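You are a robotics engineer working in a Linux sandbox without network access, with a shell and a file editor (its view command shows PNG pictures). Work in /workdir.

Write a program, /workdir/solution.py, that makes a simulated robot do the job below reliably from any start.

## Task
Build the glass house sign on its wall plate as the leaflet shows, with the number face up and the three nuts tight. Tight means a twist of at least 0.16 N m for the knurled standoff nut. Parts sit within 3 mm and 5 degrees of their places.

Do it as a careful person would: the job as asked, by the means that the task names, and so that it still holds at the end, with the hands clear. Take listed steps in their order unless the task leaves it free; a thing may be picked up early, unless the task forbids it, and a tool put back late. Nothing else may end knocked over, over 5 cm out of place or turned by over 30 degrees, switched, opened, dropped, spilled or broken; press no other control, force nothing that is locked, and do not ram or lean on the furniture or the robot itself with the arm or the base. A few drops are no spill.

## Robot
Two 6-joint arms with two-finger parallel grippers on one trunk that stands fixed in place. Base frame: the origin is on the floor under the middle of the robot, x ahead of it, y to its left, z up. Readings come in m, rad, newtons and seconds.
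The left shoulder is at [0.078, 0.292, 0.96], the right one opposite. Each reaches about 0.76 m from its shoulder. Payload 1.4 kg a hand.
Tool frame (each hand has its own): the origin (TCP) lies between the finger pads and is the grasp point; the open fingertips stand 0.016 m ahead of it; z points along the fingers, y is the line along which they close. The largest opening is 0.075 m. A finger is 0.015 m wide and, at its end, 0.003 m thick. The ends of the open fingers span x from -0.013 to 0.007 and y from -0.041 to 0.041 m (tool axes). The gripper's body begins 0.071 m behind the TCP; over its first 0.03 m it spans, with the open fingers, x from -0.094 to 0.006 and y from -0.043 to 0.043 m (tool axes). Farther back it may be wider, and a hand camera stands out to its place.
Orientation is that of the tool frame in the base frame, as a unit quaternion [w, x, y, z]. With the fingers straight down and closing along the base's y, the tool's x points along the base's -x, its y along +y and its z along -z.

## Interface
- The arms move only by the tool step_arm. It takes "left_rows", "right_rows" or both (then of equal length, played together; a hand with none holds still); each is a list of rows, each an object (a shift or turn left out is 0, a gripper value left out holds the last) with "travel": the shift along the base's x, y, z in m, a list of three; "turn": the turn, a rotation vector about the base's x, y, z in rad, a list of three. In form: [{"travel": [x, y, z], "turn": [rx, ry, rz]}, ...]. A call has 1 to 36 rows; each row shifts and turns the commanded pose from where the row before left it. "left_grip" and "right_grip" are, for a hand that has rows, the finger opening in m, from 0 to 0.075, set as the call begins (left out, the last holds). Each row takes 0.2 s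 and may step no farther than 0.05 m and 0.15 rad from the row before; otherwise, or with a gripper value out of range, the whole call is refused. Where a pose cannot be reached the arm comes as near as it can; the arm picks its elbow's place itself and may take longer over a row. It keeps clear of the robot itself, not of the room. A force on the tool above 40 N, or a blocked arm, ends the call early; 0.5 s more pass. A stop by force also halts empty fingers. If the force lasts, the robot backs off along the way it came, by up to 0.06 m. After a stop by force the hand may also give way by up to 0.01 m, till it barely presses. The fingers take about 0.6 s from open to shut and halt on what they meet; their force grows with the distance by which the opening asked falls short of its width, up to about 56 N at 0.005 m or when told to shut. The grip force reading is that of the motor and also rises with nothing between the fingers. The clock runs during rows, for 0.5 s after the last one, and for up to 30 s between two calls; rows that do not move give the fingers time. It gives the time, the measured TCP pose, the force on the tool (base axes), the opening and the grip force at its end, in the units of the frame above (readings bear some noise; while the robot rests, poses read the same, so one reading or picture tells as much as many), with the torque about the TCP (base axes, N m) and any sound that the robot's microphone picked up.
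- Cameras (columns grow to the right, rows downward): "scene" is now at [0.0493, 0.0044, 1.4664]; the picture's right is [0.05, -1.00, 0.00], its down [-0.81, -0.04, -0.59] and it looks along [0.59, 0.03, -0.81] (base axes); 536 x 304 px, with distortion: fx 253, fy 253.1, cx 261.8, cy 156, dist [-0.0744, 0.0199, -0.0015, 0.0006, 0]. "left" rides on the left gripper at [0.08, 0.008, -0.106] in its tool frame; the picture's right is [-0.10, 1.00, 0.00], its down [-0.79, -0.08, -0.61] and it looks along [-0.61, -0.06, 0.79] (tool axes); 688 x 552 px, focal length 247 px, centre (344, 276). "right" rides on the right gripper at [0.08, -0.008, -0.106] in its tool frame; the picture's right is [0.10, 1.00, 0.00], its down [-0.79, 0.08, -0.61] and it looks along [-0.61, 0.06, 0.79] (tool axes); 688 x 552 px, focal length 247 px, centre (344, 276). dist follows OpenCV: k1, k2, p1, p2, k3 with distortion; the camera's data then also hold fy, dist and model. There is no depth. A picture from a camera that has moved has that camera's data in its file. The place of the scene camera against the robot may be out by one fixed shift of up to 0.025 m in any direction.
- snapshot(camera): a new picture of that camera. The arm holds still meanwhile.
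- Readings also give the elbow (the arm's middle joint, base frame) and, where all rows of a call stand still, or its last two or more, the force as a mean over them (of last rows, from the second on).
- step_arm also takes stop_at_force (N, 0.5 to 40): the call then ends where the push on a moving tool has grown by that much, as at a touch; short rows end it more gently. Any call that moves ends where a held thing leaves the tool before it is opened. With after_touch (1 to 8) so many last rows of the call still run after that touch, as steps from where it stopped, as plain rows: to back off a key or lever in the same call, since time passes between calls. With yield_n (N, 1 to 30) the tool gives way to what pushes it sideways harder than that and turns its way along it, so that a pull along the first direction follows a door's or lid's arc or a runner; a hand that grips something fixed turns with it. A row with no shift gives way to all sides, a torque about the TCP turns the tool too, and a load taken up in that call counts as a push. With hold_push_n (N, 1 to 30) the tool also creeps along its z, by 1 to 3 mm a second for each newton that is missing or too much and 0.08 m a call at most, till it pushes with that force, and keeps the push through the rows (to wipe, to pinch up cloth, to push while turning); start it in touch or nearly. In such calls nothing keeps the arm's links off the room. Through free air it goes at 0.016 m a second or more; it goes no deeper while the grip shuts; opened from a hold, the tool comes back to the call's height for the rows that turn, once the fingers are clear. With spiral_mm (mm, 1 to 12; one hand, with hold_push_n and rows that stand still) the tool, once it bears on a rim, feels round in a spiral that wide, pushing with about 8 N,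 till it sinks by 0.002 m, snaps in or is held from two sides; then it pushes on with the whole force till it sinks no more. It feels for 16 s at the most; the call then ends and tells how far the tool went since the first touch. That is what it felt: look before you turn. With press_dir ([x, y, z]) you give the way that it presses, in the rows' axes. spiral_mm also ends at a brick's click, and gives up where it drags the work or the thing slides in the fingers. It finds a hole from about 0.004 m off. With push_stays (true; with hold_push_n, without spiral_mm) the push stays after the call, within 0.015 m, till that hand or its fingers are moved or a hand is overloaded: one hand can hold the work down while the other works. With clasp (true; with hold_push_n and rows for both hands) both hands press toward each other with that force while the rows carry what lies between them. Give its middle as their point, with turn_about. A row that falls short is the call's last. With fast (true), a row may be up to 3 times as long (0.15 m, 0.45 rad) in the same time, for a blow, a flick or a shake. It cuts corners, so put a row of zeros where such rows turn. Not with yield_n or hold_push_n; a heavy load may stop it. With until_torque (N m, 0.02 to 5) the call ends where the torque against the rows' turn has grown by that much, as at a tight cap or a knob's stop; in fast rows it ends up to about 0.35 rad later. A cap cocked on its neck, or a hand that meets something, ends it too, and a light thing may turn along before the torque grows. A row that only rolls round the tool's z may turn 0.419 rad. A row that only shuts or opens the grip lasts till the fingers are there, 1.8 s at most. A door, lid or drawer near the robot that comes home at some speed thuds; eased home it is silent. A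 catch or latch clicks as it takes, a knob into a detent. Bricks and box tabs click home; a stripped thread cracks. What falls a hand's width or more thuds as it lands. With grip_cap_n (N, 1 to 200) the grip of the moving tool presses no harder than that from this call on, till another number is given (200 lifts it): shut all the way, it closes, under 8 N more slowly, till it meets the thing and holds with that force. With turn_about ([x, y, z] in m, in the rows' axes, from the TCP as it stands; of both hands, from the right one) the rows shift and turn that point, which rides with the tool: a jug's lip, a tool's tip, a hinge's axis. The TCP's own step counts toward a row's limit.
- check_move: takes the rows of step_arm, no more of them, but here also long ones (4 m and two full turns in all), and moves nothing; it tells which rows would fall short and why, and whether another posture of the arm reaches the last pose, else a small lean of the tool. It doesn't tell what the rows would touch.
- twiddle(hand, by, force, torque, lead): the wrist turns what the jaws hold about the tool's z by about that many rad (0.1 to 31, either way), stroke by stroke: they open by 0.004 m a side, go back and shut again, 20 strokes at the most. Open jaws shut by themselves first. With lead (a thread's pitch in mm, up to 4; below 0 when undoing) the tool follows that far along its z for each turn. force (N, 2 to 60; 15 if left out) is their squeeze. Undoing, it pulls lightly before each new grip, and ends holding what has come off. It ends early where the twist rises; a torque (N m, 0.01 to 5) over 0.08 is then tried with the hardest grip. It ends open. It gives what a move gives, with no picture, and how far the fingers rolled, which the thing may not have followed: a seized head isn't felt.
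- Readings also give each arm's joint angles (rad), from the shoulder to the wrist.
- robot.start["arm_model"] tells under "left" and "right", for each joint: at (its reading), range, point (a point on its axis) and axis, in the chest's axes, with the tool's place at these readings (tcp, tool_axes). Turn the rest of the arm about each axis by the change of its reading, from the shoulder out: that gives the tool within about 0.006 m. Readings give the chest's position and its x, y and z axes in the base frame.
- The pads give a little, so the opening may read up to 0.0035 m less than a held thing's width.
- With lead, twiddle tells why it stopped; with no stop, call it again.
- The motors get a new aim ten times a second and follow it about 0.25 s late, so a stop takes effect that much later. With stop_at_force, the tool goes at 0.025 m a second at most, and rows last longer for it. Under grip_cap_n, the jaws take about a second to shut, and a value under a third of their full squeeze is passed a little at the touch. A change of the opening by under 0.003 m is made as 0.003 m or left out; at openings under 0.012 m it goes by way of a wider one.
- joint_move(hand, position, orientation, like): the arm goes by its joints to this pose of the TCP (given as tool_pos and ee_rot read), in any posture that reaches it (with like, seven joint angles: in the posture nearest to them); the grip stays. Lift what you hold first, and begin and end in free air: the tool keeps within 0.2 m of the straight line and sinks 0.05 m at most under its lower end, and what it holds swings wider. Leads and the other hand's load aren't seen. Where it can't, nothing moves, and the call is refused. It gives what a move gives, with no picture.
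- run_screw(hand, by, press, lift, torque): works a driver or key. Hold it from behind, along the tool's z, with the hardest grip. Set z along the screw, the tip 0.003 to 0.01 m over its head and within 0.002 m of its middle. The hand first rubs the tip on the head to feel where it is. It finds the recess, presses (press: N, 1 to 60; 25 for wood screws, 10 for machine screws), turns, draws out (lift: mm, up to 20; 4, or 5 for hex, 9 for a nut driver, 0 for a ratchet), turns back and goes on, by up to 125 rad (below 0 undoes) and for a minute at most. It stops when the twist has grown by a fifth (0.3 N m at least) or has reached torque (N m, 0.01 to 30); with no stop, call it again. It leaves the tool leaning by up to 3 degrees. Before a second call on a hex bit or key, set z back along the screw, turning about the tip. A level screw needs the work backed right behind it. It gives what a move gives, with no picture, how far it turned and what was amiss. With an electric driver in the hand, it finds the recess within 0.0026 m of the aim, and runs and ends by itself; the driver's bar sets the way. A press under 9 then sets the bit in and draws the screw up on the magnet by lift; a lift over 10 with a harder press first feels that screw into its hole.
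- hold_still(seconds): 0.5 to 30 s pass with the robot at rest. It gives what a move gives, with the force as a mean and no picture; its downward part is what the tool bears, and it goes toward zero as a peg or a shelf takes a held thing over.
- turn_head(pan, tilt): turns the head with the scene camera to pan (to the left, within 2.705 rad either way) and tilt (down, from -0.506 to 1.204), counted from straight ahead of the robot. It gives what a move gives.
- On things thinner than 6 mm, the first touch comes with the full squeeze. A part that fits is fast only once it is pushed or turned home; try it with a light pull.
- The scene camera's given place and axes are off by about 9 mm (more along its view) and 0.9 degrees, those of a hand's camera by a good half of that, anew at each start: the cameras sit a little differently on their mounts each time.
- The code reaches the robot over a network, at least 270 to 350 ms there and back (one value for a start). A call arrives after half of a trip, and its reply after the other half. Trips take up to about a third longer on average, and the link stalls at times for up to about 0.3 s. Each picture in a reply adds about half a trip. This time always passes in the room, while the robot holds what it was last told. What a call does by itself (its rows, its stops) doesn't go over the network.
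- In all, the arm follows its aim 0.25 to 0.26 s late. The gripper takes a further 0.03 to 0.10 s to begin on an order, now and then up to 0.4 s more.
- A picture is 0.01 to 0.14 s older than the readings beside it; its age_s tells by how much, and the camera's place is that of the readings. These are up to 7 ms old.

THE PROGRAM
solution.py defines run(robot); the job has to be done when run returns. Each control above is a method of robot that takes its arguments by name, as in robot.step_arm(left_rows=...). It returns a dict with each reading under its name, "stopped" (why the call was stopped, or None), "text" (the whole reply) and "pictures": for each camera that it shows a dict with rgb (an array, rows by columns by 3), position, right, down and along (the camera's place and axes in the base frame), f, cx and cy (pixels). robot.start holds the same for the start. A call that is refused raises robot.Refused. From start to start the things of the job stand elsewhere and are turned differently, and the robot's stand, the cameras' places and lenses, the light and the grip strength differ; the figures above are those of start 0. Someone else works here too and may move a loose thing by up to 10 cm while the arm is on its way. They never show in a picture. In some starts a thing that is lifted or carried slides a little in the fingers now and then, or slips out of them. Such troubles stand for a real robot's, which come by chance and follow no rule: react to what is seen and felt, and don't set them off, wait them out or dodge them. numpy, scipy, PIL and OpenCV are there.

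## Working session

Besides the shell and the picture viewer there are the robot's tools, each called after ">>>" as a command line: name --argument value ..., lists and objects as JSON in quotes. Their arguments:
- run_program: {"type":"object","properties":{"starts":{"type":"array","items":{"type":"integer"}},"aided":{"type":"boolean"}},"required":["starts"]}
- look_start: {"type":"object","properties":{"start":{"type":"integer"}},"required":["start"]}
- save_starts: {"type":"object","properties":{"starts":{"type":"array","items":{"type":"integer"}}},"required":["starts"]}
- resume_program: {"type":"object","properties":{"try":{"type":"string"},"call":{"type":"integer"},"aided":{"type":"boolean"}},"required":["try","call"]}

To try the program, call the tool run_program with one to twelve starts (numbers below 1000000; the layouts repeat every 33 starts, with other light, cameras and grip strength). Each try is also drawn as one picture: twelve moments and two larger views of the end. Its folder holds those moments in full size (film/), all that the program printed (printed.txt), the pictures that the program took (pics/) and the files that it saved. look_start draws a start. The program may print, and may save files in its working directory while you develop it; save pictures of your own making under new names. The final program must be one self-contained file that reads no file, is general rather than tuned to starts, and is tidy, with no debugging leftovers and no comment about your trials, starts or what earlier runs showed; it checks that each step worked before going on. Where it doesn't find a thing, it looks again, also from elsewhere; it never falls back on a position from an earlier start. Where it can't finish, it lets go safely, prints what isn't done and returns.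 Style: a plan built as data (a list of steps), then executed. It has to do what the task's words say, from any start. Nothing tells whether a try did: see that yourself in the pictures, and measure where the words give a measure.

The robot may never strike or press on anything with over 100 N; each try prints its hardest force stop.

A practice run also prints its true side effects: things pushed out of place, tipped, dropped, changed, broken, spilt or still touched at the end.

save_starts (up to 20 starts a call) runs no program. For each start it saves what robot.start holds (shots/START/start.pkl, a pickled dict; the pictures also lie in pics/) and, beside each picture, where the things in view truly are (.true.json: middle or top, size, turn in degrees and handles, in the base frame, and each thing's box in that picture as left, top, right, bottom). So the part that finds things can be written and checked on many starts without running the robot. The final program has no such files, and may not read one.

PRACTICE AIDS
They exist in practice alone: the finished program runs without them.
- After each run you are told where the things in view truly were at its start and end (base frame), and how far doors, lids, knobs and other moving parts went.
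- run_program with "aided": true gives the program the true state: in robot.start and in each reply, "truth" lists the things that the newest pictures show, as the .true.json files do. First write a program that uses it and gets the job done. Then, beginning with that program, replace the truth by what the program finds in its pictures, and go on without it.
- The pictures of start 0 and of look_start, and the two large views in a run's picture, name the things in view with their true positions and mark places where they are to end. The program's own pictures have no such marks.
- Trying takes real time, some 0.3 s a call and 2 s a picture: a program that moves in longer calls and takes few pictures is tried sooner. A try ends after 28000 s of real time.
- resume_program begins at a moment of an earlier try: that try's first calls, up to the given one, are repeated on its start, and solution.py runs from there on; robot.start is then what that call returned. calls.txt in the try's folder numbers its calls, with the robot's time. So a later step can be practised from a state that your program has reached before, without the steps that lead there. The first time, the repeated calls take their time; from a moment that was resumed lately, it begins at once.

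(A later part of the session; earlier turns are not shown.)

```bash
cd /workdir && ls && wc -l *.py && cat vis.py kit.py
```

```text
__pycache__
arm.py
cell.py
devlog.py
find.py
job.py
kit.py
m0.py
old
pics
replay.py
runs
shots
show.py
solution.py
start0
sub.py
t_bush.py
t_disc.py
t_disc2.py
t_dry.py
t_find.py
t_find2.py
t_shift.py
tmp
vis.py
   188 arm.py
   265 cell.py
   109 devlog.py
    71 find.py
   707 job.py
   138 kit.py
    58 m0.py
    31 replay.py
    21 show.py
    43 solution.py
     6 sub.py
    14 t_bush.py
    35 t_disc.py
    35 t_disc2.py
    36 t_dry.py
    18 t_find.py
    25 t_find2.py
    29 t_shift.py
   459 vis.py
  2288 total
from collections import namedtuple
from functools import cached_property, lru_cache
from itertools import product

import cv2
import numpy as np
from scipy.ndimage import gaussian_filter1d
from scipy.spatial import ConvexHull
from scipy.spatial.transform import Rotation

X, Y, Z = np.eye(3)


def rot(w):
    """Rotation matrix of a rotation vector."""
    return cv2.Rodrigues(np.asarray(w, float))[0]


def rotvec(R):
    """Rotation vector of a rotation matrix."""
    s = np.array([R[2, 1] - R[1, 2], R[0, 2] - R[2, 0], R[1, 0] - R[0, 1]]) / 2
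    c, n = (np.trace(R) - 1) / 2, np.linalg.norm(s)
    if c < -0.9:
        return cv2.Rodrigues(R)[0].ravel()
    return s * (np.arctan2(n, c) / n if n > 1e-12 else 1.0)


def unit(v):
    return v / np.maximum(np.linalg.norm(v, axis=-1, keepdims=True), 1e-12)


class Pose:
    """A rigid placement: rotation R and position p."""

    def __init__(self, p=(0, 0, 0), R=None):
        self.p, self.R = np.array(p, float), np.eye(3) if R is None else R

    def __matmul__(self, other):
        return Pose(self.p + self.R @ other.p, self.R @ other.R)

    def __call__(self, points):
        return np.asarray(points, float) @ self.R.T + self.p

    def inv(self):
        return Pose(-self.R.T @ self.p, self.R.T)

    def moved(self, d):
        """Shifted by d[:3] and turned about its own origin by d[3:], in the parent's axes."""
        return Pose(self.p + d[:3], rot(d[3:]) @ self.R if len(d) > 3 else self.R)

    def minus(self, other):
        return np.r_[self.p - other.p, rotvec(self.R @ other.R.T)]


class Picture:
    """A camera picture with its lens model."""

    def __init__(self, data):
        self.img = data["rgb"].astype(np.float32) / 255
        self.f = np.array([data["f"], data.get("fy", data["f"])])
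        self.c = np.array([data["cx"], data["cy"]]) - 0.5
        self.dist = data.get("dist")
        u, _, vt = np.linalg.svd(np.c_[data["right"], data["down"], data["along"]])
        self.given = Pose(data["position"], u @ vt)

    def project(self, pc):
        xy = pc[..., :2] / np.maximum(pc[..., 2:], 1e-3)
        if self.dist is not None:
            k1, k2, p1, p2, k3 = self.dist
            x, y = xy[..., 0], xy[..., 1]
            r2 = np.minimum(x * x + y * y, 3.0)
            g = 1 + r2 * (k1 + r2 * (k2 + r2 * k3))
            xy = np.stack([x * g + 2 * p1 * x * y + p2 * (r2 + 2 * x * x),
                           y * g + p1 * (r2 + 2 * y * y) + 2 * p2 * x * y], -1)
        return xy * self.f + self.c

    def inside(self, uv, margin=3):
        h, w = self.img.shape[:2]
        return ((uv > margin) & (uv < np.array([w, h]) - 1 - margin)).all(-1)

    def sample(self, uv, img=None):
        uv = uv.astype(np.float32)
        return cv2.remap(self.img if img is None else img, uv[..., 0], uv[..., 1],
                         cv2.INTER_LINEAR, borderMode=cv2.BORDER_REPLICATE)

    @cached_property
    def gradients(self):
        """The slopes of the colours along rows and columns, relative to the brightness there."""
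        level = 0.15 + cv2.GaussianBlur(self.img.mean(2), (0, 0), 2)
        soft = cv2.GaussianBlur(self.img, (0, 0), 1.2)
        return [cv2.Sobel(soft, cv2.CV_32F, *d, scale=1 / 8) / level[..., None] for d in ((1, 0), (0, 1))]


# How the colour changes from outside an edge to its inside; ANY takes every change.
ANY, LIGHT, DARK, WOOD, MAT, GREEN, MINT, PALE = range(8)
CONTRAST = np.array([[0, 0, 0], [.33, .34, .33], [-.33, -.34, -.33], [1.0, .1, -.7],
                     [-.9, -.3, .6], [-1.2, .5, .1], [-.4, 1.0, -.1], [-.2, .2, 1.0]])


class Edges:
    """Points on edges, with the step to the next point, the outward way and the kind of contrast."""

    def __init__(self, points, step, out, kind):
        self.points = points
        self.step, self.out = np.broadcast_to(step, points.shape), np.broadcast_to(out, points.shape)
        self.kind = np.broadcast_to(kind, len(points))

    def __getitem__(self, keep):
        return Edges(self.points[keep], self.step[keep], self.out[keep], self.kind[keep])

    @staticmethod
    def join(items):
        return Edges(*(np.concatenate([getattr(e, k) for e in items]) for k in ("points", "step", "out", "kind")))


def line(a, b, out, kind, trim=0.001):
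    a, b = np.array(a, float), np.array(b, float)
    way, length = unit(b - a), np.linalg.norm(b - a)
    n = max(1, int((length - 2 * trim) / 0.001))
    along = trim + (np.arange(n) + 0.5) * (length - 2 * trim) / n
    return Edges(a + along[:, None] * way, way * (length - 2 * trim) / n, np.array(out, float), kind)


def circle(radius, centre=(0, 0, 0), kind=ANY, arc=(0, 2 * np.pi)):
    n = max(6, int((arc[1] - arc[0]) * max(radius, 0.005) / 0.001))
    a = arc[0] + (np.arange(n) + 0.5) * (arc[1] - arc[0]) / n
    out = np.c_[np.cos(a), np.sin(a), 0 * a]
    return Edges(radius * out + centre, np.cross(Z, out) * radius * (arc[1] - arc[0]) / n, out, kind)


class Prism:
    """An upright convex solid between two heights. Its rims give edges where they form its outline."""

    def __init__(self, rim, z0, z1, kind, top=True, bottom=True):
        self.rim, self.z0, self.z1, self.kind = rim, z0, z1, kind
        self.caps = [(z, way) for z, way, used in ((z1, 1, top), (z0, -1, bottom)) if used]
        some = rim[::max(1, len(rim.points) // 18)]
        walls = np.c_[some.out, -(some.out * some.points).sum(1)]
        self.planes = np.r_[walls, [[0, 0, 1, -z1], [0, 0, -1, z0]]]
        self.cloud = np.concatenate([rim.points[::5] + z * Z for z in np.linspace(z0, z1, int((z1 - z0) / 0.008) + 2)])

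    def edges(self, eye):
        faces = ((eye - self.rim.points) * self.rim.out).sum(1) > 0
        found = self.sides(eye)
        for z, way in self.caps:
            e = self.rim[faces != ((eye[2] - z) * way > 0)]
            found.append(Edges(e.points + z * Z, e.step, e.out + way * Z, self.kind))
        return found

    def sides(self, eye):
        return []


class Cylinder(Prism):
    def __init__(self, radius, z0, z1, kind, at=(0, 0), **more):
        self.radius, self.at = radius, np.array([at[0], at[1], 0.0])
        super().__init__(circle(radius, self.at), z0, z1, kind, **more)

    def sides(self, eye):
        d = (eye - self.at)[:2]
        if np.hypot(*d) <= self.radius or self.z1 - self.z0 < 0.0035:
            return []
        angles = np.arctan2(d[1], d[0]) + np.array([-1, 1]) * np.arccos(self.radius / np.hypot(*d))
        outs = np.c_[np.cos(angles), np.sin(angles), [0, 0]]
        return [line(self.at + self.radius * o + self.z0 * Z, self.at + self.radius * o + self.z1 * Z,
                     o, self.kind, 0.0007) for o in outs]


class Block(Prism):
    """A prism over a polygon whose corners run anticlockwise; they may be rounded."""

    def __init__(self, corners, z0, z1, kind, rounding=0.0, **more):
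        self.corners = np.c_[corners, np.zeros(len(corners))]
        ends = np.roll(self.corners, -1, 0)
        self.outs = np.cross(unit(ends - self.corners), Z)
        self.rounding, rim = rounding, []
        for a, b, before, out in zip(self.corners, ends, np.roll(self.outs, 1, 0), self.outs):
            if rounding:
                start = np.arctan2(before[1], before[0])
                rim.append(circle(rounding, a, arc=(start, start + np.arccos(before @ out))))
            rim.append(line(a + rounding * out, b + rounding * out, out, kind, 0 if rounding else 0.002))
        super().__init__(Edges.join(rim), z0, z1, kind, **more)

    def sides(self, eye):
        if self.rounding or self.z1 - self.z0 < 0.01:
            return []
        faces = ((eye - self.corners) * self.outs).sum(1) > 0
        return [line(self.corners[i] + self.z0 * Z, self.corners[i] + self.z1 * Z,
                     self.outs[i] + self.outs[i - 1], self.kind, 0.003)
                for i in range(len(faces)) if faces[i] != faces[i - 1]]


class Marks:
    """Fixed edges, seen only from the side that they face, if one is given."""
    planes = None

    def __init__(self, edges, facing=None):
        self.fixed, self.facing = edges, facing

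    def edges(self, eye):
        if self.facing is None:
            return [self.fixed]
        return [self.fixed[unit(eye - self.fixed.points) @ self.facing > 0.2]]


class Lump:
    """A convex solid that is in the way but gives no edges."""

    def __init__(self, points):
        self.cloud, self.planes = points, np.unique(ConvexHull(points).equations.round(7), axis=0)

    def edges(self, eye):
        return []


class Body:
    """A frame that rides on its parent and carries shapes."""

    def __init__(self, name, pose, parent=None, shapes=(), doubt=None):
        self.name, self.pose, self.parent, self.shapes, self.doubt = name, pose, parent, list(shapes), doubt

    def hand_over(self, parent, doubt):
        """Lets the body ride on another parent from now on."""
        self.pose, self.parent, self.doubt = parent.world().inv() @ self.world(), parent, doubt

    def solids(self):
        return [shape for shape in self.shapes if shape.planes is not None]

    def cloud(self):
        return np.concatenate([shape.cloud for shape in self.solids()])

    def world(self):
        return self.parent.world() @ self.pose if self.parent else self.pose

    def chain(self):
        return [self] + (self.parent.chain() if self.parent else [])


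def outside(solid, points):
    """How far these points lie outside a convex solid."""
    return (points @ solid.planes[:, :3].T + solid.planes[:, 3]).max(1)


def hidden(eye, points, planes, slack=0.0008):
    """Which points a convex solid hides from the eye."""
    start = planes[:, :3] @ eye + planes[:, 3] + slack
    rate = (points - eye) @ planes[:, :3].T
    t = -start / np.where(np.abs(rate) < 1e-12, 1e-12, rate)
    enter = np.where(rate < 0, t, 0).max(1)
    leave = np.where(rate >= 0, t, 1).min(1)
    return enter < leave


class View:
    """A picture, the body that is its camera, and the bodies to be seen in it."""

    def __init__(self, picture, camera, bodies):
        self.picture, self.camera, self.bodies = picture, camera, list(bodies)

    def pixels(self, points):
        return self.picture.project(self.camera.world().inv()(points))

    def clear(self, points):
        """Which of these world points no solid hides."""
        seen, eye = np.ones(len(points), bool), self.camera.world().p
        for body in self.bodies:
            back = body.world().inv()
            for shape in body.solids():
                if seen.any():
                    seen[seen] = ~hidden(back(eye), back(points[seen]), shape.planes)
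        return seen

    def sample(self, spacing=2.5, only=None):
        """Picks the model's visible edge points, evenly spaced in the picture, and closer on small things."""
        cam = self.camera.world()
        picked, owner = [circle(0.01)[:0]], [np.zeros(0, int)]
        for i, body in enumerate(self.bodies):
            to_cam = cam.inv() @ body.world()
            eye = to_cam.inv().p
            found = [e for shape in body.shapes for e in shape.edges(eye)] if only is None or body in only else []
            if not found:
                continue
            e = Edges.join(found)
            pc = to_cam(e.points)
            uv = self.picture.project(pc)
            ok = (pc[:, 2] > 0.02) & self.picture.inside(uv, 6)
            length = np.linalg.norm(self.picture.project(to_cam(e.points + e.step)) - uv, axis=1) * ok
            pace = np.clip(length.sum() / 80, 0.4 * spacing, spacing)
            ok &= np.diff(np.floor(np.cumsum(np.minimum(length, pace)) / pace), prepend=0) > 0
            picked.append(e[ok])
            owner.append(np.full(ok.sum(), i))
        self.edges, self.owner = Edges.join(picked), np.concatenate(owner)
        seen = self.clear(self.placed(self.edges.points))
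        self.edges, self.owner = self.edges[seen], self.owner[seen]
        self.uv = self.pixels(self.placed(self.edges.points))
        way = unit(self.pixels(self.placed(self.edges.points + 0.1 * self.edges.step)) - self.uv)
        out = self.pixels(self.placed(self.edges.points + 1e-4 * self.edges.out)) - self.uv
        self.normal = np.c_[way[:, 1], -way[:, 0]]
        self.normal *= np.where((self.normal * out).sum(1) < 0, -1, 1)[:, None]

    def placed(self, points):
        result = np.empty_like(points)
        for i in np.unique(self.owner):
            result[self.owner == i] = self.bodies[i].world()(points[self.owner == i])
        return result

    def search(self, reach):
        """Finds, for each model point, the picture's edge within reach along its normal."""
        self.sample()
        if not len(self.uv):
            self.found, self.weight = self.uv, np.zeros(0)
            return
        offsets = np.arange(-np.ceil(reach) - 3, np.ceil(reach) + 3.1, 0.5)
        along = self.uv[:, None] + offsets[None, :, None] * self.normal[:, None]
        side = np.c_[-self.normal[:, 1], self.normal[:, 0]][:, None]
        profile = sum(self.picture.sample(along + t * side) for t in (-1, 0, 1)) / 3

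        def strength(values):
            slope = -2 * gaussian_filter1d(values, 1.6, axis=1, order=1, mode="nearest")
            signed = np.einsum("nsc,nc->ns", slope, CONTRAST[self.edges.kind])
            return np.where((self.edges.kind == ANY)[:, None], np.linalg.norm(slope, axis=2) / 1.73, signed)

        g = strength(profile) / (0.15 + profile.mean((1, 2)))[:, None]
        peak = (g >= np.roll(g, 1, 1)) & (g > np.roll(g, -1, 1)) & (np.abs(offsets) <= reach)
        score = np.where(peak, np.sqrt(np.clip(g, 0, 0.2)) * np.exp(-0.5 * (offsets / (0.8 * reach)) ** 2), 0)
        best, rows = np.clip(score.argmax(1), 3, len(offsets) - 4), np.arange(len(g))
        self.weight = np.where(score.max(1) > 0, np.clip((g[rows, best] - 0.02) / 0.05, 0, 1), 0)
        # Blur is even in linear light, so the edge's exact place is taken there.
        g = strength(profile ** 2.2)
        best = best - 1 + g[rows[:, None], best[:, None] + np.arange(-1, 2)].argmax(1)
        a, b, c = g[rows, best - 1], g[rows, best], g[rows, best + 1]
        offset = offsets[best] + 0.25 * np.clip((a - c) / np.minimum(a - 2 * b + c, -1e-9), -2, 2)
        self.found = self.uv + offset[:, None] * self.normal

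    def misfit(self):
        return ((self.found - self.pixels(self.placed(self.edges.points))) * self.normal).sum(1)

    def slopes(self, free):
        """How far each edge point moves along its normal for small moves of the free bodies."""
        points = self.placed(self.edges.points)
        uv = self.pixels(points)
        pull = np.stack([((self.pixels(points + 1e-6 * a) - uv) * self.normal).sum(1) / 1e-6 for a in (X, Y, Z)], 1)
        J = np.zeros((len(points), 6 * len(free)))
        for k, body in enumerate(free):
            sign = np.array([body in b.chain() for b in self.bodies], float)[self.owner] - (body in self.camera.chain())
            if not sign.any():
                continue
            axes = body.parent.world().R if body.parent else np.eye(3)
            J[:, 6 * k:6 * k + 3] = sign[:, None] * pull @ axes
            J[:, 6 * k + 3:6 * k + 6] = sign[:, None] * np.cross(points - body.world().p, pull) @ axes
        return J

    def hits(self, bodies=None):
        """For each edge point of these bodies, whether it lies on an edge of the picture."""
        mine = np.array([bodies is None or b in bodies for b in self.bodies])[self.owner]
        return ((self.weight > 0.2) & (np.abs(self.misfit()) < 1.2))[mine]


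def spread(shift, turn):
    """A covariance from standard deviations in mm and degrees (one value, or one for each axis)."""
    return np.diag(np.r_[np.broadcast_to(shift, 3) * 1e-3, np.radians(np.broadcast_to(turn, 3))] ** 2)


def resting(shift, turn=0.02):
    """The doubt (mm, degrees) in the pose of a thing that lies flat on its support."""
    return spread([shift, shift, 0.02], [0.02, 0.02, turn])


def fit(views, priors, reaches=(5, 3, 2, 2), swell=0.0):
    """Moves the bodies in priors ({body: (pose, covariance)}) till the model's edges lie on the pictures'.

    Returns the covariance of each."""
    free = list(priors)
    stiff = [np.linalg.inv(priors[b][1]) for b in free]
    for reach in reaches:
        for view in views:
            view.search(reach)
        for scale in (0.5 * reach, 0.35 * reach, 0.3 * reach):
            H, g = np.zeros((6 * len(free),) * 2), np.zeros(6 * len(free))
            for k, body in enumerate(free):
                H[6 * k:6 * k + 6, 6 * k:6 * k + 6] = stiff[k]
                g[6 * k:6 * k + 6] = stiff[k] @ priors[body][0].minus(body.pose)
            for view in views:
                if len(view.weight):
                    r, J = view.misfit(), view.slopes(free)
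                    w = view.weight / (1 + (r / scale) ** 2) ** 2 / (0.45 * reach) ** 2
                    H, g = H + J.T @ (w[:, None] * J), g + J.T @ (w * r)
                    # Blur and shading swell or shrink each outline a little, so its size tells nothing of its distance.
                    for i in np.unique(view.owner) if swell else ():
                        own = w * (view.owner == i)
                        share = 1 / (own.sum() + 1 / swell ** 2)
                        H, g = H - share * np.outer(own @ J, own @ J), g - share * (own @ J) * (own @ r)
            step = np.linalg.solve(H, g)
            for k, body in enumerate(free):
                body.pose = body.pose.moved(step[6 * k:6 * k + 6])
    cov = np.linalg.inv(H)
    return {b: cov[6 * k:6 * k + 6, 6 * k:6 * k + 6] for k, b in enumerate(free)}


def lattice(*axes):
    """All sums of one move from each axis. An axis is (direction, span, step); a direction has six numbers."""
    lines = [np.outer(np.arange(-round(span / step), round(span / step) + 1) * step, way) for way, span, step in axes]
    return np.array([np.sum(moves, 0) for moves in product(*lines)])


def slide(way):
    return np.r_[way, 0, 0, 0]


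def turn(way):
    return np.r_[0, 0, 0, way]


def scan(views, body, moves, pivot=None, spacing=3.0, toll=0.0):
    """Gives the body the one of these moves (world axes, turns about the pivot) that best lays the model on the pictures.

    Any move at all pays the toll, and the longest a little more. Returns the score, of which 1 is the most."""
    pivot = body.world().p if pivot is None else pivot
    R = Rotation.from_rotvec(moves[:, 3:]).as_matrix()
    shift = pivot + moves[:, :3] - R @ pivot
    score, count = np.zeros(len(moves)), 0
    for view in views:
        carried = body in view.camera.chain()
        view.sample(spacing, [b for b in view.bodies if (body in b.chain()) != carried])
        if not len(view.uv):
            continue
        points, kind = view.placed(view.edges.points), view.edges.kind
        for part in np.array_split(np.arange(len(moves)), len(moves) * len(points) // 200000 + 1):
            if carried:
                uv = view.pixels((points - shift[part, None]) @ R[part])
            else:
                uv = view.pixels(points @ R[part].transpose(0, 2, 1) + shift[part, None])
            slope = sum(view.picture.sample(uv, g) * n[:, None] for g, n in zip(view.picture.gradients, view.normal.T))
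            strength = np.where(kind == ANY, np.linalg.norm(slope, axis=2) / 1.73, -(slope * CONTRAST[kind]).sum(2))
            score[part] += (np.tanh(strength / 0.06) * view.picture.inside(uv)).sum(1)
        count += len(points)
    score = score / max(count, 20)
    length = np.linalg.norm(moves / np.maximum(np.abs(moves).max(0), 1e-9), axis=1)
    best = (score - toll * ((length > 0) + 0.3 * length)).argmax()
    if count:
        moved = Pose(shift[best], R[best]) @ body.world()
        body.pose = body.parent.world().inv() @ moved if body.parent else moved
    return score[best]


def aim_camera(view, body, reach):
    """Turns the body that carries the camera so that the model falls on the picture, from up to reach pixels off."""
    cam, pixel = view.camera.world(), 1 / view.picture.f[0]
    right, down, along = (turn(axis) for axis in cam.R.T)
    for span, step, roll in ((reach, 3, 0.1 * reach), (3, 1.5, 1.5)):
        score = scan([view], body, lattice((right, span * pixel, step * pixel), (down, span * pixel, step * pixel),
                                           (along, np.radians(roll), np.radians(step / 2))), cam.p, 7)
    return score


def agreement(views, bodies=None):
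    """The share of the bodies' edge points that lie on an edge of the pictures; None where too little is in view."""
    good = np.concatenate([view.hits(bodies) for view in views])
    return good.mean() if len(good) >= 12 else None
from vis import *

# The kit, in the board's frame: its origin is on the mat under the wall plate's middle.
STUDS = [0.05 * np.array([np.cos(a), np.sin(a), 0]) for a in np.radians([0, 120, 240])]
MAT_TOP = 0.76
STUD_TOP = 0.123
POST_TOP = 0.06
PLATE_PLACE = (0.0008, 0.0002, 0.0004)
POSTS = {"green": (0.02, 0.235), "clear": (0.02, -0.235)}
MAT_FRONT, MAT_BACK, MAT_SIDE = -0.179, 0.137, 0.347
ROW_X = -0.13
ROW_Y = {"long": (0.206, 0.258, 0.31), "short": (0.05, 0.102, 0.154),
         "bush": (-0.05, -0.102, -0.154), "nut": (-0.206, -0.258, -0.31)}
RADIUS = {"long": 0.0093, "short": 0.0093, "bush": 0.0103, "nut": 0.0113, "green": 0.0673, "clear": 0.0824}
HEIGHT = {"long": 0.028, "short": 0.016, "bush": 0.005, "nut": 0.0145, "green": 0.005, "clear": 0.005}
SEAT = {"long": 0.0552, "green": 0.0834, "short": 0.0886, "clear": 0.1047, "bush": 0.1098, "nut": 0.1148}
WEIGHT = {"long": 0.15, "short": 0.1, "bush": 0.0, "nut": 0.15, "green": 1.75, "clear": 2.6}
SMALL, TWO_ENDED = ("long", "short", "bush", "nut"), ("bush", "nut")
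# How far a part's foot reaches under its origin.
FOOT = {"long": 0, "short": 0, "bush": 0.0038, "nut": 0, "green": 0, "clear": 0}
# Runs of the outline of the number on the clear disc, in mm, with the paint on their left.
NUMBER = [[(-15.7, 27.3), (-16.1, 3.8)], [(-10.6, 5.2), (-10.4, 19.2)], [(7.7, 12.4), (-10.5, 27.7)],
          [(-5.7, 17.6), (7.6, 6.2), (16.1, 3.9), (23.1, 7.1), (26.0, 14.6)], [(24.5, -28.9), (24.9, -5.4)],
          [(19.4, -6.8), (19.1, -21.3)], [(17.6, -22.3), (-16.1, -7.7)], [(-16.2, -13.4), (22.5, -29.6)]]


def box(lo, hi):
    return np.array([(x, y, z) for x in (lo[0], hi[0]) for y in (lo[1], hi[1]) for z in (lo[2], hi[2])])


def board_shapes():
    """The mat's rim, the nest, the posts and the bushes' holders; then the board, the table and the leaflet's room."""
    rim = [line([MAT_BACK, -MAT_SIDE, 0], [MAT_BACK, MAT_SIDE, 0], X, MAT),
           line([MAT_FRONT, -MAT_SIDE, -0.001], [MAT_FRONT, MAT_SIDE, -0.001], -X, MAT)]
    rim += [line([MAT_FRONT, s * MAT_SIDE, 0], [MAT_BACK, s * MAT_SIDE, 0], s * Y, MAT) for s in (-1, 1)]
    nest = [(0.058 * np.cos(a), 0.058 * np.sin(a)) for a in np.radians(np.arange(30, 360, 60))]
    return ([Marks(Edges.join(rim)), Block(nest, 0, 0.05, WOOD, top=False)]
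            + [Cylinder(0.0338, 0, POST_TOP, WOOD, at=at, top=False) for at in POSTS.values()]
            + [Cylinder(0.0086, 0, 0.012, WOOD, at=(ROW_X, y), top=False) for y in ROW_Y["bush"]]
            + [Lump(box((-0.181, -0.35, -0.02), (0.14, 0.35, -0.001))), Lump(box((-0.4, -0.7, -0.06), (0.4, 0.7, -0.02))),
               Lump(box((0.15, -0.35, -0.02), (0.3, 0.35, 0.25)))])


def plate_shapes():
    shapes = [Block([s[:2] for s in STUDS], 0.05, SEAT["long"], ANY, rounding=0.0148)]
    for s in STUDS:
        shapes += [Cylinder(0.003, SEAT["long"] + 0.001, STUD_TOP - 0.002, ANY, at=s, top=False, bottom=False),
                   Cylinder(0.0018, STUD_TOP - 0.001, STUD_TOP, ANY, at=s, bottom=False)]
    return shapes


def part_shapes(kind, contrast=LIGHT):
    """A part's shapes. Its origin is the middle of its underside (of a bush: of its flange's underside)."""
    r, h = RADIUS[kind], HEIGHT[kind]
    if kind == "nut":
        return [Cylinder(r, 0, h - 0.0015, contrast, top=False), Cylinder(r - 0.0013, h - 0.0015, h, contrast, bottom=False)]
    if kind == "bush":
        return [Cylinder(r, 0, h, contrast), Cylinder(0.0049, -FOOT[kind], 0, contrast, top=False)]
    if kind == "green":
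        return [Cylinder(r, 0, h, GREEN), Marks(Edges.join([circle(0.005, s + h * Z, MINT) for s in STUDS]), Z)]
    if kind == "clear":
        inner = circle(0.0715, h * Z)
        paint = [circle(0.0755, h * Z, LIGHT), Edges(inner.points, inner.step, -inner.out, LIGHT)]
        for run in NUMBER:
            p = np.c_[np.array(run) * 1e-3, np.full(len(run), h)]
            paint += [line(a, b, np.cross(unit(b - a), Z), LIGHT, 0.0003) for a, b in zip(p, p[1:])]
        return [Cylinder(r, 0, h, MINT), Marks(Edges.join(paint), Z)]
    return [Cylinder(r, 0, h, contrast)]


def bore_marks(kind):
    """The dark mouths of a small part's bore; a nut is closed at its top."""
    ends = [(-FOOT[kind], -Z)] + [(HEIGHT[kind], Z)] * (kind != "nut")
    return [Marks(circle(0.0034, z * Z, DARK), way) for z, way in ends]


class Part(Body):
    """A loose part of the kit, till it has a stud."""

    def __init__(self, kind, pose, parent):
        super().__init__(kind, pose, parent, part_shapes(kind), resting(1.5, 1.5 if kind in POSTS else 0.02))
        self.stud, self.home = None, pose

    def middle(self):
        return self.world()(HEIGHT[self.name] / 2 * Z)

    def axis(self):
        return self.world().R[:, 2]

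    def width(self, R):
        """Its width between the fingers of a tool with these axes."""
        return HEIGHT[self.name] + FOOT[self.name] if abs(self.axis() @ R[:, 1]) > 0.7 else 2 * RADIUS[self.name]


def rest_place(kind, i=0):
    """Where the kit's layout has a part."""
    if kind in POSTS:
        return np.array([*POSTS[kind], POST_TOP])
    return np.array([ROW_X, ROW_Y[kind][i], 0.012 if kind == "bush" else 0.0])


# A finger in the tool's frame, in mm (x, y outward from its pad, z): runs of its outline with their outward ways,
# and the corners of its two convex pieces.
FINGER = [([(-6.7, 0, 14.7), (-16, 0, 5), (-26, 0.5, -6.7), (-39.4, 1.3, -23.1)], (-1, 0, 1)),
          ([(5.9, 3.2, 14), (5.9, 6.3, -4), (6, 7.7, -11.7), (5.9, 16.3, -31.9), (6, 22.9, -47.9)], (0, 1, 0)),
          ([(5, 0, 16), (-7, 0, 16)], (0, -1, 0.3)),
          ([(6, 0.3, 16), (6, 2.7, 16)], (0, 0, 1))]
FINGER_PIECES = [[(6, 0, 16), (-8, 0, 16), (6, 3, 16), (-8, 3, 16), (6, 0, -12), (6, 8, -12), (-31, 0, -12), (-31, 8, -12)],
                 [(6, 0, -12), (6, 8, -12), (-31, 0, -12), (-31, 8, -12), (6, 0, -70), (6, 30, -60), (-60, 0, -45),
                  (-94, 0, -70), (-94, 25, -70)]]


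def on_finger(points, side, opening):
    return (np.array(points) * 1e-3 + opening / 2 * Y) * [1, side, 1]


def finger_marks(opening):
    runs = []
    for side in (-1, 1):
        for points, out in FINGER:
            p = on_finger(points, side, opening)
            runs += [line(a, b, np.array(out) * [1, side, 1], DARK, 0.0002) for a, b in zip(p, p[1:])]
    return [Marks(Edges.join(runs))]


@lru_cache(64)
def gripper_shapes(opening, margin=0.0):
    """The fingers, grown by a margin, the gripper's body and the wrist."""
    grown = box([-margin] * 3, [margin] * 3) if margin else np.zeros((1, 3))
    fingers = [Lump((on_finger(piece, side, opening)[:, None] + grown).reshape(-1, 3))
               for side in (-1, 1) for piece in FINGER_PIECES]
    return fingers + [Lump(box((-0.096, -0.046, -0.101), (0.008, 0.046, -0.069))), Lump(box((-0.08, -0.036, -0.23), (-0.008, 0.036, -0.1)))]


def camera_shapes(mount):
    """The hand camera's housing and its stalk."""
    housing = mount(box([-0.012, -0.012, -0.02], [0.012, 0.012, 0.002]))
    return [Lump(housing), Lump(np.r_[box((0.0, -0.006, -0.098), (0.008, 0.006, -0.082)), mount.p + box([-0.006] * 3, [0.006] * 3)])]
```

```bash
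cd /workdir && cat arm.py
```

```text
from kit import *

JOINTS = [0, 1, 3, 4, 5, 6]
FRICTION = np.radians([0.16, 0.33, 0.27, 0.24, 0.22, 0.2])
PLAY = np.radians([0.13, 0, 0, 0, 0, 0])
STIFFNESS = np.array([80, 80, 80, 10, 10, 10])
# The elbow's room counts for less, since a stretched arm is hard to steer.
ROOM = np.array([1, 1, 0.15, 1, 1, 1])
OPEN = 0.075
NEUTRAL = np.array([0, 0.5, 1.8, -0.2, 1.57, 0])


def facing(yaw, pitch, roll=0.0):
    """The tool's axes: fingers leaning by pitch from straight down, toward yaw (degrees)."""
    yaw, pitch, roll = np.radians([yaw, pitch, roll])
    return rot(yaw * Z) @ rot(-pitch * Y) @ np.diag([-1.0, 1, -1]) @ rot(roll * Z)


def heading(way):
    return np.degrees(np.arctan2(way[1], way[0]))


class Arm:
    """One arm: its kinematics, and what pictures have shown of the error in its readings.

    The joints are soft: each comes to rest off its aim by its sag, give or take its friction."""

    def __init__(self, start, side):
        self.side, self.sign = side, 1 if side == "left" else -1
        model, chest = start["arm_model"][side], np.array(start["chest position"])
        self.zero, self.limits = np.array(model["at"])[JOINTS], np.array(model["range"])[JOINTS] + [0.002, -0.002]
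        self.pivots, self.axes = np.array(model["point"])[JOINTS] + chest, unit(np.array(model["axis"])[JOINTS])
        u, _, vt = np.linalg.svd(np.array(model["tool_axes"]).T)
        self.tip = Pose(model["tcp"] + chest, u @ vt)
        self.sightings, self.leftovers = [], None
        self.offset, self.stand, self.slack = np.zeros(6), np.zeros(3), np.zeros(6)
        self.load, self.way_out = (0.0, np.zeros(3)), None
        self.tool = Body(side, Pose(), doubt=spread(25, 4))
        along = unit(np.array([-0.609, -0.06 * self.sign, 0.791]))
        down = unit(np.cross(along, [-0.098 * self.sign, 0.995, 0]))
        self.camera = Body("camera", Pose([0.0797, 0.008 * self.sign, -0.106], np.c_[np.cross(down, along), down, along]), self.tool)
        self.fittings = camera_shapes(self.camera.pose)
        self.q = np.array(start[side + "_joint angles"])[JOINTS]
        self.read(start)
        self.aim = self.q.copy()

    def nominal(self, q):
        """The tool's pose at these joint angles as the robot reckons it, and its Jacobian."""
        R, p, pivots, axes = np.eye(3), np.zeros(3), [], []
        for pivot, axis, angle in zip(self.pivots, self.axes, q - self.zero):
            pivots.append(R @ pivot + p)
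            axes.append(R @ axis)
            R = R @ rot(axis * angle)
            p = pivots[-1] - R @ pivot
        pose = Pose(p, R) @ self.tip
        return pose, np.r_[np.cross(axes, pose.p - pivots).T, np.transpose(axes)]

    def chain(self, q):
        """The tool's true pose at these joint readings, and its Jacobian."""
        pose, J = self.nominal(q + self.offset)
        error = slide(self.stand)
        if self.leftovers:
            places, errors, last = self.leftovers
            distance = ((places - q) ** 2).sum(1)
            w = 1 / (0.15 ** 2 + distance) ** 2
            error = error + w @ errors / (w.sum() + 10) + last * np.exp(-distance[-1] / 0.4 ** 2)
        return pose.moved(error), J

    def sighted(self):
        """Keeps what a picture has shown of the tool's true pose, and fits the joints' offsets and the arm's stand anew."""
        here = self.now()
        self.sightings = [s for s in self.sightings if np.linalg.norm(s[0] - here) > 0.1] + [(here, self.tool.pose)]
        noise = np.repeat([0.0012, 0.005], 3)
        prior = 1 / np.r_[np.full(6, np.radians(2.5)), 0.025, 0.025, 0.012]
        self.leftovers = None
        for _ in range(2):
            A, b = [np.diag(prior)], [-prior * np.r_[self.offset, self.stand]]
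            for q, seen in self.sightings:
                pose, J = self.chain(q)
                A.append(np.c_[J, np.eye(6, 3)] / noise[:, None])
                b.append(seen.minus(pose) / noise)
            step = np.linalg.lstsq(np.concatenate(A), np.concatenate(b), rcond=None)[0]
            self.offset, self.stand = self.offset + step[:6], self.stand + step[6:]
        errors = np.array([seen.minus(self.chain(q)[0]) for q, seen in self.sightings])
        self.leftovers = [np.array([q for q, _ in self.sightings]), errors, np.zeros(6)]
        self.leftovers[2] = self.tool.pose.minus(self.chain(here)[0])

    def now(self):
        """The joint readings, with the play between motor and link."""
        return self.q + self.slack

    def read(self, reply):
        """Takes in new readings; the tool's position has finer digits than the joint angles."""
        q = np.array(reply[self.side + "_joint angles"])[JOINTS]
        pose, J = self.nominal(q)
        q = q + J[:3].T @ np.linalg.solve(J[:3] @ J[:3].T + 0.003 * np.eye(3), reply[self.side + "_tool_pos"] - pose.p)
        way = np.linalg.norm(q - self.q)
        far = 0.3 if len(self.sightings) > 3 else 0.8
        self.tool.doubt = self.tool.doubt + J @ J.T * np.radians(0.02 + 0.08 * min(way / 0.01, 1) + far * min(way, 1)) ** 2
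        self.slack = np.clip(self.slack - (q - self.q), -PLAY, PLAY)
        self.q, self.opening = q, reply[self.side + "_opening"]
        self.force, self.torque = np.array(reply[self.side + "_force"]), np.array(reply[self.side + "_wrist_torque"])
        self.tool.pose, self.tool.shapes = self.chain(self.now())[0], gripper_shapes(round(self.opening, 3), 0.0012)

    def solve(self, pose, q=None):
        """Joint angles for a tool pose, and by how much (rad) they keep inside their limits."""
        q = self.now() if q is None else q
        scale = np.repeat([1, 0.2], 3)
        for _ in range(25):
            now, J = self.chain(q)
            miss = pose.minus(now) * scale
            if np.linalg.norm(miss) < 5e-5:
                aim = q - self.sag(q)
                return q, min((ROOM * (aim - self.limits[:, 0])).min(), (self.limits[:, 1] - aim).min())
            J = J * scale[:, None]
            step = np.linalg.solve(J.T @ J + 1e-5 * np.eye(6), J.T @ miss)
            q = q + step * min(1, 0.5 / np.abs(step).max())
        return q, -1.0

    def sag(self, q):
        """How far the joints settle off their aims, under the load (its weight, and its place in the tool's frame)."""
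        weight, place = self.load
        if not weight:
            return np.zeros(6)
        pose, J = self.chain(q)
        return J.T @ np.r_[-weight * Z, np.cross(pose.R @ place, -weight * Z)] / STIFFNESS

    def aims(self, path, pace):
        """Joint aims, one a row, that take the arm through these joint angles in spite of friction and play."""
        aims, last = [self.aim], self.now()
        for q in path:
            end = q - self.sag(q) + (FRICTION + PLAY) * np.clip((q - last) / np.radians(0.15), -1, 1)
            end = np.clip(end, *self.limits.T)
            step = self.nominal(end)[0].minus(self.nominal(aims[-1])[0])
            n = int(max(np.linalg.norm(step[:3]) / pace, np.linalg.norm(step[3:]) / 0.14, np.abs(end - aims[-1]).max() / 0.2)) + 1
            aims += list(np.linspace(aims[-1], end, n + 1)[1:])
            last = q
        return aims[1:]

    def nudged(self, move):
        """The aim that makes a small move. A joint that turns back has first to cross its friction and play."""
        J = self.chain(self.now())[1] * np.repeat([1, 0.2], 3)[:, None]
        step = np.linalg.solve(J.T @ J + 2e-4 * np.eye(6), J.T @ (move * np.repeat([1, 0.2], 3)))
        way = np.sign(step) * (np.abs(step) > np.radians(0.04))
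        idle = np.clip((self.q - self.aim - self.sag(self.q)) * way + FRICTION, 0, 2 * FRICTION) + self.slack * way + PLAY
        return np.clip(self.aim + step + 0.5 * way * idle, *self.limits.T)

    def rows(self, aims):
        """The rows for step_arm that lead through these aims."""
        rows, last = [], self.aim
        for aim in aims:
            for n in range(1, 30):
                poses = [self.nominal(q)[0] for q in np.linspace(last, aim, n + 1)]
                steps = [b.minus(a) for a, b in zip(poses, poses[1:])]
                if all(np.linalg.norm(s[:3]) < 0.0495 and np.linalg.norm(s[3:]) < 0.149 for s in steps):
                    break
            rows += [{"travel": s[:3].tolist(), "turn": s[3:].tolist()} for s in steps]
            last = aim
        return rows

    def learn(self, way, gain):
        """Corrects the aim, which the robot doesn't tell, from where the joints came to rest after a free move that ended this way."""
        lag = self.q - self.aim - self.sag(self.q)
        error = np.where(np.abs(way) > np.radians(0.08), lag + FRICTION * np.sign(way), lag - np.clip(lag, -FRICTION, FRICTION))
        self.aim = self.aim + gain * error

    def bearing(self, point):
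        """The way from the shoulder to a point, in degrees."""
        return heading(point - self.pivots[0])

    def room(self, poses, enough=0.0):
        """How far (rad) the joints keep inside their limits at these poses; it gives up once that is not enough."""
        q, least = NEUTRAL, 1.0
        for pose in poses:
            q, room = self.solve(pose, q)
            least = min(least, room)
            if least <= enough:
                break
        return least

    def eased(self, pose, pivot):
        """The pose, leaned about a pivot by as little as brings it within reach."""
        across = rot(np.radians(self.bearing(pose([0, 0, -0.186]))) * Z) @ Y
        for lean in sorted(np.radians(np.arange(-10, 10.1, 0.5)), key=abs):
            leaned = Pose(pivot, rot(lean * across)) @ Pose(-pivot) @ pose
            if self.room([leaned]) > 0.012:
                return leaned
        return pose
```

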